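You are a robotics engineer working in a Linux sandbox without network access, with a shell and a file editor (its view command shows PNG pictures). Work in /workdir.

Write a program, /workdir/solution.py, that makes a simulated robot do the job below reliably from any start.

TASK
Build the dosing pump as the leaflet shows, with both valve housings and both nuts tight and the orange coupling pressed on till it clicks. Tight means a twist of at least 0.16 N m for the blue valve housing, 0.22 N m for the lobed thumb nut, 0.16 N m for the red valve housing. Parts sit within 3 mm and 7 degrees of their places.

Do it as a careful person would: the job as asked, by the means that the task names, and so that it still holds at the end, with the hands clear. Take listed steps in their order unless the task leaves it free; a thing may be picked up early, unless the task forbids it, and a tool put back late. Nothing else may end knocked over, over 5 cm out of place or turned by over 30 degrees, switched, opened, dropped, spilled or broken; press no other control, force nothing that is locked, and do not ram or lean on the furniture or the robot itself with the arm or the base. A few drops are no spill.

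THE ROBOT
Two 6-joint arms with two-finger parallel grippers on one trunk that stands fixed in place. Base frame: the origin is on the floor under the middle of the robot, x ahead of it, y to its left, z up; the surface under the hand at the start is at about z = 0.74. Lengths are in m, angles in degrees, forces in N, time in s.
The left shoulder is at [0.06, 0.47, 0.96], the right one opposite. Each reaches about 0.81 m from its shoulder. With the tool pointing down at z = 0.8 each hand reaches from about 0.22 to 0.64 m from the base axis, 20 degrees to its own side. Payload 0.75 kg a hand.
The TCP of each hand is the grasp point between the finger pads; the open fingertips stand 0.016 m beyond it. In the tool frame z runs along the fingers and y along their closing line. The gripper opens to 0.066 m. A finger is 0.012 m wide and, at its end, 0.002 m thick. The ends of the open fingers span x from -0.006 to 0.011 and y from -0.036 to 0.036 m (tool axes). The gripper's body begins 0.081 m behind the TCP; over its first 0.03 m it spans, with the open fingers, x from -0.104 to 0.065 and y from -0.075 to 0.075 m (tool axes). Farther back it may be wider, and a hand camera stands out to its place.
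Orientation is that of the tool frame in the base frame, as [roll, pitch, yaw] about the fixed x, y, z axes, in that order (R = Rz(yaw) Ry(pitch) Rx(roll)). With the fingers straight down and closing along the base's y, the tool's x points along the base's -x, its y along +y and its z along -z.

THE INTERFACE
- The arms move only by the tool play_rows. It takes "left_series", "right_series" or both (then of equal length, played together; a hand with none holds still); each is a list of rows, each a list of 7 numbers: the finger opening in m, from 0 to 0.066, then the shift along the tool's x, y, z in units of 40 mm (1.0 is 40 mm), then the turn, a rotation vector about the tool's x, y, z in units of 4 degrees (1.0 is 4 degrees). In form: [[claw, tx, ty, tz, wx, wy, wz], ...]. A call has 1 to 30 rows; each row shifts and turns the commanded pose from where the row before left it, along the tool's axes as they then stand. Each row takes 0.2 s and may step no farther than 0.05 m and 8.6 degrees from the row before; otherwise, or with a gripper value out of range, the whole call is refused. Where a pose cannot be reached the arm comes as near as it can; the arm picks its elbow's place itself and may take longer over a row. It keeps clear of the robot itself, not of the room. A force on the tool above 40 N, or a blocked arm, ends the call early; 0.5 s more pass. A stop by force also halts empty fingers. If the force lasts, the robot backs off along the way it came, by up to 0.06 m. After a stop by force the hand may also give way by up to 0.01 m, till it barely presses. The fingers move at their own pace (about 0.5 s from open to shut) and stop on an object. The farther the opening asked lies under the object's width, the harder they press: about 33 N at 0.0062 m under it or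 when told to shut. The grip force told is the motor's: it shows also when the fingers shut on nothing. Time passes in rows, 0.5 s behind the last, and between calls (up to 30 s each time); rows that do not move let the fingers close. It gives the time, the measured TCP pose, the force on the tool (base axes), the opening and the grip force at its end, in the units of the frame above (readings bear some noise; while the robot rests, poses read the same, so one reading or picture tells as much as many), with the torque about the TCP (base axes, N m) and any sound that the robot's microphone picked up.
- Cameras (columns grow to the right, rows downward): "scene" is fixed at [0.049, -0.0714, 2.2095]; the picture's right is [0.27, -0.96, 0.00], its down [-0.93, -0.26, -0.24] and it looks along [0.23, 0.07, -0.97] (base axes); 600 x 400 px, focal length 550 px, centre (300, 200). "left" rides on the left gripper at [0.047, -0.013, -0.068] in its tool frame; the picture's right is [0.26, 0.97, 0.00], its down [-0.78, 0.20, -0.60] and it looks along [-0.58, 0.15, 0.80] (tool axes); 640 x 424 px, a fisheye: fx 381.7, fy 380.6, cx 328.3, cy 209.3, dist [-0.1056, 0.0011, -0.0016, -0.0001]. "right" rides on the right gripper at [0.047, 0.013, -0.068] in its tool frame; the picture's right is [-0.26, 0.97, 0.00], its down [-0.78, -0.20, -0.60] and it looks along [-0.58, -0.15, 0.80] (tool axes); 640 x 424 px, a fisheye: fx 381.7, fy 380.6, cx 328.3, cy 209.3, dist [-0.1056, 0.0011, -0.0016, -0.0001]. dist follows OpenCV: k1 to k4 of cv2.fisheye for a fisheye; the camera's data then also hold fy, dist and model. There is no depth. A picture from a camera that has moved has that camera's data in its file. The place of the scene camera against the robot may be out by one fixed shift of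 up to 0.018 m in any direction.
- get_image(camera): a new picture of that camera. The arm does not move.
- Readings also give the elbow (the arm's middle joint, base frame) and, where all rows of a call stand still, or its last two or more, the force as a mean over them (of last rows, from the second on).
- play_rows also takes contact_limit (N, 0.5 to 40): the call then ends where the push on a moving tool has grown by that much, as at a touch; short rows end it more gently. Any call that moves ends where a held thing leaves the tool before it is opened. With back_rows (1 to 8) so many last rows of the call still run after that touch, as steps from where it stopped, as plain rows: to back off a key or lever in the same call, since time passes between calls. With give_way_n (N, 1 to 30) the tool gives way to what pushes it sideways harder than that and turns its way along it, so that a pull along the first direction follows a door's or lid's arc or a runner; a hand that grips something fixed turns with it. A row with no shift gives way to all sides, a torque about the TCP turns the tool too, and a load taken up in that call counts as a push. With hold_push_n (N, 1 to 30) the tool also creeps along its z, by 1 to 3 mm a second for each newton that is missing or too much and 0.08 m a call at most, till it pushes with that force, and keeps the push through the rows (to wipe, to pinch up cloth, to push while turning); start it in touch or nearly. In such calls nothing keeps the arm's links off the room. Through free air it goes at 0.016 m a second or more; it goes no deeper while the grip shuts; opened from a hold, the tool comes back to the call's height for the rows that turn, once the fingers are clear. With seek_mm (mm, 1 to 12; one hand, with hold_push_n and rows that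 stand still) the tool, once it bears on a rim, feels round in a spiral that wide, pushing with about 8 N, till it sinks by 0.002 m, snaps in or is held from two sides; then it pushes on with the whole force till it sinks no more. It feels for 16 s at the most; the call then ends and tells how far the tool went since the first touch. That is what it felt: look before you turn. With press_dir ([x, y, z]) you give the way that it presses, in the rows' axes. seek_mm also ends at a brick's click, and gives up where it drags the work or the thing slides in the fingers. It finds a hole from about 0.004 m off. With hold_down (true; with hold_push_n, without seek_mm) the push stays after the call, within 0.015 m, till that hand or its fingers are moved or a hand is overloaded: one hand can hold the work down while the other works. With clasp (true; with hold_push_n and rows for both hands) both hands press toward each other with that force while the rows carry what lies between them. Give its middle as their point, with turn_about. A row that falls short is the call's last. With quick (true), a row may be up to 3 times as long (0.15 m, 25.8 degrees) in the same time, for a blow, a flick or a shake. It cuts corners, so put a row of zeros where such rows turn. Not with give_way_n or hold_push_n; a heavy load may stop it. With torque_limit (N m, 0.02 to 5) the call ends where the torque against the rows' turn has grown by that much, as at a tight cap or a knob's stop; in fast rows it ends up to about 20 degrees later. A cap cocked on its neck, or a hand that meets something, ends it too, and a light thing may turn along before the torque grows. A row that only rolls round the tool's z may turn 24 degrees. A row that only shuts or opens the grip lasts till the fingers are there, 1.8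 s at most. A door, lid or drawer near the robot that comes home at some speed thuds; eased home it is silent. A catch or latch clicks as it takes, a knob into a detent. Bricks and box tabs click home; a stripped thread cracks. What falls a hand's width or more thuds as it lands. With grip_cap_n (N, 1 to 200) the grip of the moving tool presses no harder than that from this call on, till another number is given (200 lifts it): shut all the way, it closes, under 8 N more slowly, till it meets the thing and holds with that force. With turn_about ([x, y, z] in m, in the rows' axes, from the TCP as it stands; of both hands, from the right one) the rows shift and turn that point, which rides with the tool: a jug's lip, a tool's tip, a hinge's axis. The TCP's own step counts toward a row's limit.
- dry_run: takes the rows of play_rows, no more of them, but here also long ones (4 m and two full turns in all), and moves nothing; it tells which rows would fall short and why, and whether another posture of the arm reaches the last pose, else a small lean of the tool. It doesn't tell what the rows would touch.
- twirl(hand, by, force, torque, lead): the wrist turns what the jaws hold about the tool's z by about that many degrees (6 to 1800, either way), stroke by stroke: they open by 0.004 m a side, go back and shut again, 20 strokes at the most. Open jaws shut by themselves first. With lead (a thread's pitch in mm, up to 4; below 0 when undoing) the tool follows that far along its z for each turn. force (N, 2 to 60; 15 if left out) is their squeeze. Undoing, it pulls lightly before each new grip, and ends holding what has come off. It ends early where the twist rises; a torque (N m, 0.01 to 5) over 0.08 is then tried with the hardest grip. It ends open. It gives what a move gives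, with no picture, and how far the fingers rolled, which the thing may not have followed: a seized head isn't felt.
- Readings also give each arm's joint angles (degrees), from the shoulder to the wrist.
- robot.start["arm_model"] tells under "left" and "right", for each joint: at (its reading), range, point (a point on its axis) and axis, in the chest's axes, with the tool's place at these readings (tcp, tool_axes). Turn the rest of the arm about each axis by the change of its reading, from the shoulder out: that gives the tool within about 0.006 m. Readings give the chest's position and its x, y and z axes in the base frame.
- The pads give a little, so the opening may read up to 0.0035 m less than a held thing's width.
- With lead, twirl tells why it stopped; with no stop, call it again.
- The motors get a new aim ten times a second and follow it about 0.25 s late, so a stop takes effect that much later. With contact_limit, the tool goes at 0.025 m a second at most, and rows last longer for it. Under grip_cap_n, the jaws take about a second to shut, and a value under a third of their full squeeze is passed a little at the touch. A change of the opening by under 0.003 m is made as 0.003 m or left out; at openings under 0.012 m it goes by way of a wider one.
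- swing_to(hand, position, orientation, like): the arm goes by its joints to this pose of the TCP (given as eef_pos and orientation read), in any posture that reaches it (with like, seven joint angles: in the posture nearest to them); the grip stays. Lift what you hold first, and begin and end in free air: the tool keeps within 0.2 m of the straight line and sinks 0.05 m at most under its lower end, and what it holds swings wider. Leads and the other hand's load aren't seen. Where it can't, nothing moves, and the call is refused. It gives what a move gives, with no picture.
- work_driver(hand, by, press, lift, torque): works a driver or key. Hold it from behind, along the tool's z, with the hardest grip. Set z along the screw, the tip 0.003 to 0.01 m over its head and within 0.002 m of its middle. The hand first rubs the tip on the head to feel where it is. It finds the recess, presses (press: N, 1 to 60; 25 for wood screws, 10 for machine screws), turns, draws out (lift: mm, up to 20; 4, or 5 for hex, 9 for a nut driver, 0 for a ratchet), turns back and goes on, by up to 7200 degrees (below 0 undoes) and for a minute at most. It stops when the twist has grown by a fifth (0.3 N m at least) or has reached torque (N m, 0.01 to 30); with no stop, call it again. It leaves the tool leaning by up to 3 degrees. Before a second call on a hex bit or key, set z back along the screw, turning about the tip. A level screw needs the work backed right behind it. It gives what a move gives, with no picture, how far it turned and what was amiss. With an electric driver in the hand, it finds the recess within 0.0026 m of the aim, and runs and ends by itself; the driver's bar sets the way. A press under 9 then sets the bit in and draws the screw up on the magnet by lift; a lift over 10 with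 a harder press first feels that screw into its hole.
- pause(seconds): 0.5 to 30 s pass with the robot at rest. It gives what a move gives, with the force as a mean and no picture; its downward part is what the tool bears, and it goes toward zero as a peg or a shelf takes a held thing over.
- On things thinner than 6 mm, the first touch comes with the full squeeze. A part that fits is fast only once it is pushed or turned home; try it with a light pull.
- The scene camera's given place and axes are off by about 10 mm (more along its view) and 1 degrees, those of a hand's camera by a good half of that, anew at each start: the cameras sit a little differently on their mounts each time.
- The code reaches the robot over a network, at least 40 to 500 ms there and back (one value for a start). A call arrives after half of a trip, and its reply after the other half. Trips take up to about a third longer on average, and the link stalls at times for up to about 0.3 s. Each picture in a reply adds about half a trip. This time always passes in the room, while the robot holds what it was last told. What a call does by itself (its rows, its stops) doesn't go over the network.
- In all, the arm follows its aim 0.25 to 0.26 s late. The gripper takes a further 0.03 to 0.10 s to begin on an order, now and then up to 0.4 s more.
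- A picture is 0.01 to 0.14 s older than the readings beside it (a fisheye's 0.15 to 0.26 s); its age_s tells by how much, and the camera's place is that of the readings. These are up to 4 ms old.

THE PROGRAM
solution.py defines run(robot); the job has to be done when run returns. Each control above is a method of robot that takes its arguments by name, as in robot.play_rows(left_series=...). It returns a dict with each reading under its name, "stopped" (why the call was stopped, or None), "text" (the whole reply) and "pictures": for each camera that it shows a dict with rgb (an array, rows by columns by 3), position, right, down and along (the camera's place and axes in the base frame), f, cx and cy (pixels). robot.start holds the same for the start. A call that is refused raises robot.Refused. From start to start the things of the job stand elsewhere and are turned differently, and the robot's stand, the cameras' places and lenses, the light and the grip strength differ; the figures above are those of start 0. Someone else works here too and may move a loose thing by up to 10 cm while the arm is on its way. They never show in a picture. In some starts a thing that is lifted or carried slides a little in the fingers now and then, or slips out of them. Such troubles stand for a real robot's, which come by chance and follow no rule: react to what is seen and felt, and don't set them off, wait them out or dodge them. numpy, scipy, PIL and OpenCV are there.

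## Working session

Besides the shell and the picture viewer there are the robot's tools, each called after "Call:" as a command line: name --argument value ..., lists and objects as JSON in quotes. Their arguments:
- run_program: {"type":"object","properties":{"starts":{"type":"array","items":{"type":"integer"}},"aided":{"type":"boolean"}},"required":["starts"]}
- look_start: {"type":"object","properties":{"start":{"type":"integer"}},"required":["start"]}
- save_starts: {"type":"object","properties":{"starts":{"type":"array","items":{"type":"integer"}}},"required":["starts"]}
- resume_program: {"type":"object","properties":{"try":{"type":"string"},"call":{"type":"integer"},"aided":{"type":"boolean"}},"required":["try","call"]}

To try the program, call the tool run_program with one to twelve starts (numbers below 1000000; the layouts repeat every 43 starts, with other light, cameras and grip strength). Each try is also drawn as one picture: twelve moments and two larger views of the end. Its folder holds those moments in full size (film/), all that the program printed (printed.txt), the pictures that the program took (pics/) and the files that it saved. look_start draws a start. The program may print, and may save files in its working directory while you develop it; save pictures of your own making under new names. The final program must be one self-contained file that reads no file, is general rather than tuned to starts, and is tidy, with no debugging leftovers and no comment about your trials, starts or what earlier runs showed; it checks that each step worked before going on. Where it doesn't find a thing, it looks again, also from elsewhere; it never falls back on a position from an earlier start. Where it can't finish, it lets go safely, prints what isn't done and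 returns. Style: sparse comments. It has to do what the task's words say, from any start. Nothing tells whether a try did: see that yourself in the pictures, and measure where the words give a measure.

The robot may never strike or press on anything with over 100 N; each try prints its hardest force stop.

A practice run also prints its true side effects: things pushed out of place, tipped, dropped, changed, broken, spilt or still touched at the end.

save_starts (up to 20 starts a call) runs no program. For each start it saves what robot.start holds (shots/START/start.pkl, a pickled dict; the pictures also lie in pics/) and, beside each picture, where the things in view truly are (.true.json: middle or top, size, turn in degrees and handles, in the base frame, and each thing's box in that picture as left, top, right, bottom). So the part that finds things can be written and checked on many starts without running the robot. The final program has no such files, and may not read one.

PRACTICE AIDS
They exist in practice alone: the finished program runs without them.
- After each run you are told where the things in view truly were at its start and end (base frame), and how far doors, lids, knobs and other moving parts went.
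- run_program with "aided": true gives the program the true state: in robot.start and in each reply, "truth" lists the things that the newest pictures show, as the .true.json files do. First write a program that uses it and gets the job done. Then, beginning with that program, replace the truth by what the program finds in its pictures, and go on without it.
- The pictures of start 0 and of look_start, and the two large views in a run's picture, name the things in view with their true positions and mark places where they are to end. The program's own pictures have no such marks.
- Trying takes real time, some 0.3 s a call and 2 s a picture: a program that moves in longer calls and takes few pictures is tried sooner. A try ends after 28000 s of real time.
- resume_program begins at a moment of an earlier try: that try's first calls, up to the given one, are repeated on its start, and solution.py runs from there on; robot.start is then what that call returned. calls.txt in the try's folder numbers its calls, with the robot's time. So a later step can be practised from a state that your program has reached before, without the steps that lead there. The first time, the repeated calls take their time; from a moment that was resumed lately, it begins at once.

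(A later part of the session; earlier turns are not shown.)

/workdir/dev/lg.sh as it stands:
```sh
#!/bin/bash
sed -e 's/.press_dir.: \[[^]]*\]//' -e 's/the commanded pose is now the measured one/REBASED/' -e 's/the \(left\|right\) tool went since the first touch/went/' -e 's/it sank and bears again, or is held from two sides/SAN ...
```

View /tmp/a.png

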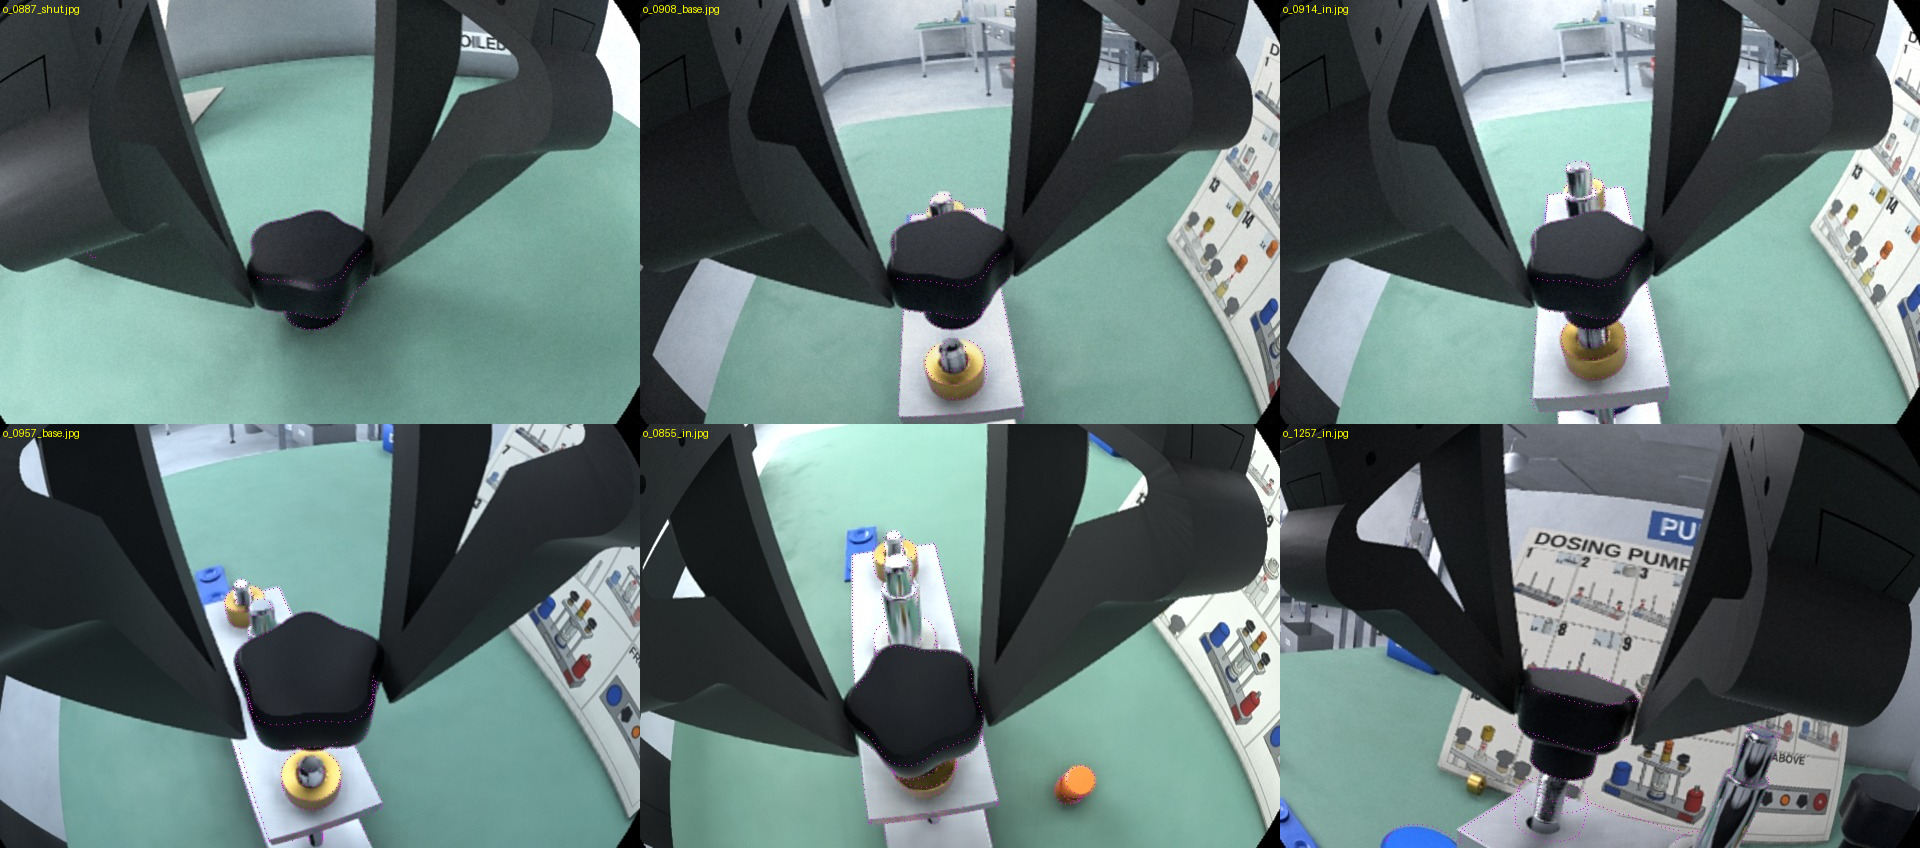

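```bash
cd /workdir; for f in runs/04[16]_start*/log.txt; do awk -v f=$(basename $(dirname $f)) '/ MOVE /{k=$3} / press off/{p=$0} />>.*seek_mm/{m=$0; sub(/.*first touch/,"",m)} / seek off/{s=$0; sub(/.*off/,"",p); sub(/tilt.*/,"",p); sub(/.*off/,"",s); sub(/tilt.*/,"",s); print f,k,p,s,substr(m,1,70)}' $f; done | sed 's/  */ /g; s/_start/\//'; dev/lg.sh 046_start87 200 | awk '$1>=850 && $1<=923' | grep -v "base support" | sed -e 's/  */ /g' | tail -22; grep -o '"name": "lobed thumb nut"[^}]*' runs/046_start94/truth.jsonl | head -1
```

```text
041/45 seat [ 1.1 -1.1 4.2] [-0. -0.1 0.2] : [-0.0017, 0.0015, 0.001]
041/45 cage [1.2 1.2 2.1] [1.4 5.5 2.1] : [0.0, 0.0039, 0.0]
041/45 cage [-0.1 1.2 1.6] [-4.1 3.8 -1.4] : [-0.0037, 0.0025, -0.003]
041/47 seat [ 0.5 -0.6 7. ] [ 0.1 -0.5 0.1] : [-0.0005, 0.0005, -0.0067] | stopped in row 3 (left hand): it sank a
041/47 cage [ 1.2 -1.3 3.6] [ 1.1 -1.9 0.1] : [0.0002, -0.0006, -0.0036]
041/47 cage [0.2 1.5 3.3] [-2.6 -0.9 1.2] : [-0.0029, -0.0027, -0.0021] | stopped in row 3 (right hand): it sank
041/47 red [0.2 1. 3.8] [ 0.3 1.9 -0.5] : [-0.0002, -0.0001, -0.0013] | stopped in row 3 (right hand): it sank
041/47 barrel [-4.4 -1.4 6.6] [-11.6 -1.7 5.1] : [-0.0038, 0.0032, -0.0012]
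041/47 yoke [ 0.7 1.7 14.6] [0.9 1.6 0.6] : [0.0, 0.0, -0.014] | stopped in row 3 (right hand): it sank and bear
041/47 spacer [-0.2 2.1 19.5] [-0.8 -0. -0.5] : [-0.0004, -0.001, -0.019] | stopped in row 3 (right hand): it sank a
041/50 seat [2.2 0.6 5.8] [ 1.9 -0.3 -1.6] : [-0.0003, -0.0009, -0.0072] | stopped in row 3 (right hand): it sank
041/50 spacer [-0.1 0.8 19.2] [ 0.3 -1.5 9.9] : [0.0004, -0.0024, -0.0093] | stopped in row 3 (right hand): it sank 
041/50 spacer [ 0.6 -1.3 7.3] [ 0.6 -1.6 -2.8] : [0.0001, 0.0, -0.0098] | stopped in row 3 (right hand): it sank and 
041/51 seat [0.1 0.9 5.4] [-2.1 6.1 -2.6] : [-0.0022, 0.0038, -0.0082] | stopped in row 3 (right hand): it sank 
041/51 cage [1. 0.5 2.7] [-0.1 -0.5 0.5] : [-0.0012, -0.0006, -0.0022]
041/51 barrel [ 1.1 -2. 6.4] [-1. -4. -1.7] : [-0.0031, -0.0017, -0.0071] | stopped in row 3 (left hand): it sank 
041/53 barrel [-2.8 -5.7 12.1] [-8.7 -5.1 12.9] : [-0.0036, 0.0019, 0.0004]
041/53 barrel [-3.9 -3.1 10.9] [-3.3 -1.3 7.9] : [-0.0001, 0.0017, -0.0029]
041/53 barrel [-4.7 -0.2 7.4] [-4.1 3.5 1.6] : [0.0004, 0.003, -0.0058] | stopped in row 3 (right hand): it sank an
041/54 seat [0.2 0.6 7.5] [-0.6 -0. 0.9] : [-0.0007, -0.0003, -0.0065] | stopped in row 3 (right hand): it sank
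041/54 yoke [ 1.1 1.6 13.7] [ 0.5 1.2 -0.6] : [-0.0003, -0.0008, -0.0143] | stopped in row 3 (right hand): it sank
041/54 sleeve [ 0.5 -0.2 6.7] [ 0.3 0. -1.2] : [0.0, 0.0, -0.0079] | stopped in row 3 (left hand): it sank and bear
041/54 coupling [ 0.6 -0.8 3.2] [ 1.2 -2. 1.6] : [0.0007, -0.0014, -0.0016]
041/57 seat [0.4 1.4 4.4] [0.5 2.3 0.2] : [-0.0003, 0.0007, 0.0011]
041/57 seat [0.6 0.3 5. ] [-0.2 0.3 -1.1] : [-0.0004, 0.0003, -0.0059] | stopped in row 3 (left hand): it sank a
041/57 blue [ 0.7 -0.7 5.9] [ 0. -0.3 0.3] : [0.0004, -0.0004, -0.0003]
041/58 seat [ 0.3 -0.5 4.4] [ 0.2 0.5 -0.9] : [-0.0009, 0.0012, 0.0]
041/58 coupling [1.2 0.8 3.6] [1.4 1.8 0.7] : [0.0004, 0.0007, -0.0029] | stopped in row 3 (right hand): it sank a
041/59 seat [-0.4 -0.3 6.1] [-1.3 -0.4 -0.7] : [-0.0007, -0.0002, -0.0067] | stopped in row 3 (right hand): it sank
041/59 cage [ 1.5 -1.9 3.3] [ 0. -1.5 -0.5] : [-0.0014, 0.0, -0.0036]
041/59 barrel [0.2 1.3 6.9] [ 0.3 -0.6 -1.7] : [0.0001, 0.0002, -0.0085] | stopped in row 3 (left hand): it sank an
041/59 yoke [-0.6 0.6 12.2] [-1.7 0.5 1.4] : [-0.0012, 0.0, -0.0106] | stopped in row 3 (right hand): it sank and
041/59 spacer [ 0.7 0.1 19.5] [-0. -0.5 -1.2] : [-0.0004, -0.0006, -0.0207] | stopped in row 3 (right hand): it sank
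041/59 spacer [ 1.8 1. 19.2] [-0.2 -0.2 -0.2] : [-0.0018, -0.0012, -0.0192] | stopped in row 3 (right hand): it sank
041/60 seat [ 0.9 -0.4 5.2] [ 1.2 -0.3 -0.5] : [0.0002, 0.0002, -0.0056] | stopped in row 3 (left hand): it sank an
041/60 coupling [ 0.2 -1.1 3.1] [ 1.2 -1.5 0.2] : [0.0008, -0.0002, -0.0027] | stopped in row 3 (left hand): it sank a
041/61 red [-0.4 0.1 3.9] [-0.8 -1.2 -1.4] : [-0.0003, -0.0012, -0.0052] | stopped in row 3 (right hand): it sank
041/61 barrel [ 1.8 -1.1 7.2] [-2.1 -0.9 -1.1] : [-0.0039, 0.0002, -0.0082] | stopped in row 3 (left hand): it sank a
041/61 yoke [-0. 0.8 14.4] [0.3 0.8 7.9] : [0.0003, 0.0, -0.0065] | stopped in row 3 (right hand): it sank and 
041/61 spacer [-0.6 0.3 11. ] [-0.4 0. -2.9] : [0.0002, -0.0003, -0.014] | stopped in row 3 (right hand): it sank a
041/61 spacer [-0.6 0.3 17.7] [-1.3 -0.9 3.4] : [-0.0004, -0.0008, -0.0144] | stopped in row 3 (right hand): it sank
041/61 sleeve [ 0. -0.6 12.8] [-0.1 -0.7 6.9] : [-0.0003, 0.0001, -0.0059] | stopped in row 3 (left hand): it sank a
041/61 sleeve [-0.1 -0.6 6.5] [ 0.3 -0.8 -1.7] : [0.0004, -0.0002, -0.0075] | stopped in row 3 (left hand): it sank a
041/61 coupling [0.6 0.4 7.1] [-0.7 0.4 1.4] : [-0.0013, 0.0001, -0.0057] | stopped in row 3 (right hand): it sank 
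041/62 seat [0.3 0.1 5.4] [ 0.5 0.6 -0.6] : [0.0001, 0.0002, -0.0059] | stopped in row 3 (left hand): it sank an
041/62 red [-0.1 0.2 5. ] [0.8 0.9 0.9] : [0.001, 0.0005, -0.0043] | stopped in row 3 (right hand): it sank an
041/62 coupling [ 0.9 -0. 3.4] [2.5 1.1 0.5] : [0.0014, 0.0012, -0.003] | stopped in row 3 (right hand): it sank an
046/100 seat [0.4 2. 5.1] [ 0.6 2. -1.3] : [0.0003, 0.0002, -0.006] | stopped in row 3 (right hand): it sank an
046/100 seat [ 0.2 -0.1 6.8] [-0.4 -0.1 -0. ] : [-0.0004, 0.0001, -0.0065] | stopped in row 3 (left hand): it sank a
046/100 barrel [-0.1 0.4 4.9] [-1.7 2.9 2.2] : [-0.002, 0.0026, -0.0029] | stopped in row 3 (left hand): it sank an
046/100 sleeve [ 1.1 0.7 15.3] [0.6 0.1 0.2] : [0.0, 0.0, -0.0147] | stopped in row 3 (right hand): it sank and bea
046/100 coupling [ 1.3 -0.2 2.9] [ 1.6 -0.3 1.7] : [0.0005, -0.0005, -0.0013]
046/102 seat [ 0.3 -0.1 7.1] [-0.5 0. 0.1] : [-0.0008, 0.0, -0.007] | stopped in row 3 (left hand): it sank and b
046/102 seat [ 0.9 -1.4 5.9] [ 0.5 -2. -0.1] : [-0.0002, -0.0002, -0.006] | stopped in row 3 (right hand): it sank 
046/105 seat [0.6 0.5 5.8] [-0.2 -0.1 -0.3] : [-0.0005, -0.0005, -0.0063] | stopped in row 3 (right hand): it sank
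046/105 cage [0.4 0.4 1.6] [-0.3 0.1 0.9] : [-0.0011, 0.0001, -0.0008]
046/105 red [0.8 0.1 4.5] [ 0. -1. -0.5] : [-0.0005, -0.0011, -0.0051] | stopped in row 3 (right hand): it sank
046/105 yoke [ 0.9 0.6 29.1] [ 0.8 0.5 13.7] : [-0.0001, -0.0001, -0.0153] | stopped in row 3 (right hand): it sank
046/105 yoke [ 0.8 0.5 13.7] [ 0.1 -0.8 -0.8] : [-0.0009, -0.0015, -0.0143] | stopped in row 3 (right hand): it sank
046/105 spacer [ 0.3 -0.1 17.6] [ 0.3 -0.1 -3.4] : [-0.0001, 0.0003, -0.0057] | stopped in row 3 (left hand): it sank a
046/105 coupling [0.5 0.1 3. ] [-0.5 -0.4 0.4] : [-0.0005, -0.0007, -0.0026] | stopped in row 3 (right hand): it sank
046/87 seat [ 0.7 -0.2 6.5] [-0.2 0.2 0.3] : [-0.0004, 0.0003, -0.0065] | stopped in row 3 (left hand): it sank a
046/87 seat [1.7 0.4 4.6] [ 1.1 0.1 -1.6] : [-0.0003, -0.0004, -0.0063] | stopped in row 3 (right hand): it sank
046/87 yoke [ 1.6 2.6 30.3] [ 1.5 -3.2 -1. ] : [-0.0001, -0.0057, -0.0312] | stopped in row 3 (right hand): it sank
046/87 spacer [ 0.1 -0.7 6.2] [-0.1 -0.9 -1.5] : [0.0001, 0.0, -0.0079] | stopped in row 3 (right hand): it sank and 
046/87 spacer [ 1.7 1.5 18.9] [ 1.4 0.1 14. ] : [-0.0003, -0.0012, -0.0046] | stopped in row 3 (right hand): it sank
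046/87 spacer [ 1.1 0.2 14. ] [ 3.9 1.4 10.4] : [0.002, 0.0009, -0.0039] | stopped in row 3 (right hand): it sank an
046/88 seat [-0.7 0.2 5.7] [-2.1 1.3 1.6] : [-0.0019, 0.0018, 0.001]
046/88 seat [0.3 0.7 4.8] [-0.2 0.2 -1.5] : [-0.0002, -0.0004, -0.0063] | stopped in row 3 (right hand): it sank
046/88 red [ 0.3 -0.6 5.2] [ 0.7 -1.7 0.6] : [0.0003, -0.0013, -0.0043] | stopped in row 3 (right hand): it sank 
046/88 barrel [ 1. -2.9 3.4] [ 1.9 -4.2 -1.3] : [0.0006, -0.001, -0.0047]
046/88 yoke [ 0. 0.4 14.7] [-0.8 -0.9 0.5] : [-0.0004, -0.0012, -0.0142] | stopped in row 3 (right hand): it sank
046/88 sleeve [ 0.5 -1.5 7.9] [ 1. -1.9 -0.1] : [0.0002, -0.0002, -0.0082] | stopped in row 3 (left hand): it sank a
046/88 coupling [-0.4 0. 3.5] [0.4 0.9 0.5] : [0.0007, 0.0009, -0.0031] | stopped in row 3 (right hand): it sank a
046/90 seat [0.6 0. 7.5] [-0.2 0.4 0.6] : [-0.0006, 0.0004, -0.0068] | stopped in row 3 (left hand): it sank a
046/90 cage [ 1.4 -1.1 2.7] [-0.5 -1. -1.2] : [-0.0019, 0.0, -0.0037]
046/90 cage [1.3 1.5 1.6] [ 4.1 2.9 -0.8] : [0.0028, 0.0013, -0.0024]
046/91 seat [0.7 0.1 4.4] [ 0.5 0.5 -1.5] : [-0.0009, 0.0, -0.0003]
046/91 seat [ 1. -0.8 6. ] [ 0.9 -0.3 0.4] : [-0.0001, 0.0001, -0.0057] | stopped in row 3 (left hand): it sank a
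046/93 seat [ 0.9 -0.2 4.6] [-0.4 -1.6 0.3] : [-0.0019, -0.0018, 0.0003]
046/93 gland [ 2.6 2.1 10.4] [ 3.7 1.9 -0.8] : [0.0007, -0.0006, -0.0111] | stopped in row 3 (right hand): it sank 
046/93 yoke [ 1.1 1.5 14.5] [1.3 1.4 7.6] : [0.0003, 0.0, -0.0068] | stopped in row 3 (right hand): it sank and 
046/93 spacer [ 2. 1.3 19.5] [-0.2 -1. 3.8] : [-0.0018, -0.0023, -0.0155] | stopped in row 3 (right hand): it sank
046/94 seat [ 0. -0.4 6.4] [-0.5 0.3 -0.3] : [-0.0003, 0.0006, -0.0067] | stopped in row 3 (left hand): it sank a
046/94 seat [-0.1 0. 4.2] [ 0.3 -0.4 -1.7] : [0.0001, -0.0002, -0.0061] | stopped in row 3 (right hand): it sank 
046/94 gland [1.3 1.4 4.1] [ 1.6 1.5 -0.8] : [-0.0003, -0.0006, -0.0047]
046/94 yoke [ 0.8 -0.2 22.9] [ 0.7 -0.3 16.3] : [0.0002, 0.0, -0.0063] | stopped in row 3 (right hand): it sank and 
046/94 yoke [ 0.9 -0.3 12.8] [0.4 0.1 0.6] : [-0.0002, -0.0007, -0.0123] | stopped in row 3 (right hand): it sank
046/94 spacer [ 0.6 0.6 18.3] [ 0.1 -1. -0.6] : [-0.0004, -0.0017, -0.0189] | stopped in row 3 (right hand): it sank
046/94 sleeve [ 0.9 0.6 13.6] [1.2 0.4 7.5] : [0.0001, -0.0005, -0.0061] | stopped in row 3 (right hand): it sank 
046/94 sleeve [1.3 0.5 6.2] [ 1.3 0.5 -1.3] : [0.0001, -0.0002, -0.0073] | stopped in row 3 (right hand): it sank 
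046/94 coupling [ 0.6 -0.1 3.2] [1.7 1.1 0.2] : [0.0011, 0.0011, -0.0029] | stopped in row 3 (right hand): it sank a
046/96 seat [ 1.1 -1.2 7.3] [-0.1 0.5 0.3] : [-0.0011, 0.0014, -0.0069] | stopped in row 3 (left hand): it sank a
046/96 barrel [-1. 0.6 11.6] [ 1. -12. 2.5] : [0.0033, -0.0116, -0.009]
046/96 barrel [1.1 3.4 5.2] [ 2.7 -0.1 -3.5] : [0.0024, -0.0033, -0.0089] | stopped in row 3 (right hand): it sank 
046/96 coupling [1. 0.7 2.5] [1.3 2.2 0.8] : [0.0003, 0.0016, -0.0015]
046/97 seat [ 2.3 -3.2 8. ] [-2.9 2. 1.3] : [-0.0048, 0.0047, -0.007] | stopped in row 3 (left hand): it sank an
046/99 seat [1.1 0.2 6.5] [ 0.4 -0.6 0. ] : [-0.0003, -0.0007, -0.0063] | stopped in row 3 (right hand): it sank
046/99 seat [-0.2 0. 6. ] [-0.2 -0.1 0. ] : [0.0, -0.0001, -0.006] | stopped in row 3 (left hand): it sank and b
046/99 cage [0.6 0.8 3.2] [ 1. -0.7 0.7] : [0.0006, -0.0013, -0.0026] | stopped in row 3 (right hand): it sank 
046/99 red [-0.5 0.3 4.4] [-0.4 -0.6 -0.5] : [0.0003, -0.001, -0.0047] | stopped in row 3 (right hand): it sank a
046/99 yoke [ 0.1 0.8 30.2] [-0.4 -2.1 13.5] : [-0.0014, -0.0045, -0.0164] | stopped in row 3 (right hand): it sank
046/99 yoke [-0. -1.2 10.3] [-0.8 -0.3 0.4] : [-0.0009, 0.0, -0.0101] | stopped in row 3 (right hand): it sank and
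 879 hold 18.7 n 110 support 0.80 fav 0.50 [ 1.1 0.7 -1. ] [ 0. 8.2 -0. ] est lean 7.8 foot [517.8 -43.8 868.5]
 884 gauge spacer support 0.74 [-0.8 -0.1 -0.4] z 127.6 own 0.61
 884 MOVE spacer right cost 12.1 at [ 732. -233. 746.] to [521. 54. 869.]
 888 look spacer support 0.66 patch 0.92 [0.9 0.7] tilt 44 [ 23. 63. 47. -26. 29. 36.]
 893 approach 6 [ 0.4 0.7 0.8 0.1 -0.6 0.4]
 895 shut 18.8 19.0 support 0.73 [0.1 0.7] [ 7.6 0.5 15. ]
 898 hold 18.8 n 133 support 0.96 fav 0.33 [-0.1 0.7 0.1] [-0. -0.1 0. ] est lean 0.4 foot [ 729.7 -231.8 766.6]
 898 short 0
 901 hold 18.8 n 133 support 0.85 fav 0.33 [-0.1 0.7 0.1] [-0. -0.4 0. ] est lean 1.6 foot [522. 57. 903.1]
 909 approach True 9 off [-0. -0.7 21.7] tilt [ 0.6 -0.6 0.3] F [-1.4 -2.1 1.4] t 1307.7
 910 press off [ 1.7 1.5 18.9] tilt [ 0.9 -1.4 0.8] F [-3.4 -2.4 4.5] t 1310.5
 911 >> {'hold_push_n': 4, , 'seek_mm': 3} went: [-0.0003, -0.0012, -0.0046] | stop3: SANK; REBASED
 911 seek off [ 1.4 0.1 14. ] tilt [ 0.2 -0.4 -0.3] F [-3.4 -2.7 4. ] t 1318.0
 912 press off [ 1.1 0.2 14. ] tilt [ 0.2 -0.5 -0.4] F [-2.8 0.1 5.7] t 1320.2
 913 >> {'hold_push_n': 4, , 'seek_mm': 3} went: [0.002, 0.0009, -0.0039] | stop3: SANK; REBASED
 913 seek off [ 3.9 1.4 10.4] tilt [ 2.2 -3.5 -0.5] F [ 1.4 1.8 -0.1] t 1331.9
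 914 press off [ 6.7 2.7 10.3] tilt [ 3. -4.5 -0.5] F [-0.8 -1.3 7.6] t 1334.0
 919 gauge spacer support 0.34 [0. 0.1 4.6] z 132.6 own 0.25
 923 gauge spacer support 0.44 [ 0. -0. 4.1] z 132.1 own 0.15
 923 TRUTH cage [10. 97.] z50 t0; spacer [ 5. -52.] z128 t0; seat [10. 97.] z33 t0; ball [ 3. -106.] z45 t25; cage [ 3. -107.] z50 t0; spacer [18. 48.] z125 t88; seal [ 6. -5.] z28 t0; barrel [
 923 CHECKPOINT spacer t 1343.8 clock 18:24:00 cpu 158
 923 MOVE nut right cost 6.0 at [ 589. -169. 752.] to [519. -44. 887.]
"name": "lobed thumb nut", "centre": [0.589, -0.352, 0.752], "size": [0.034, 0.034, 0.024], "yaw": -72.0, "tilt": 0, "foot_top_z": [0.74, 0.764]
```

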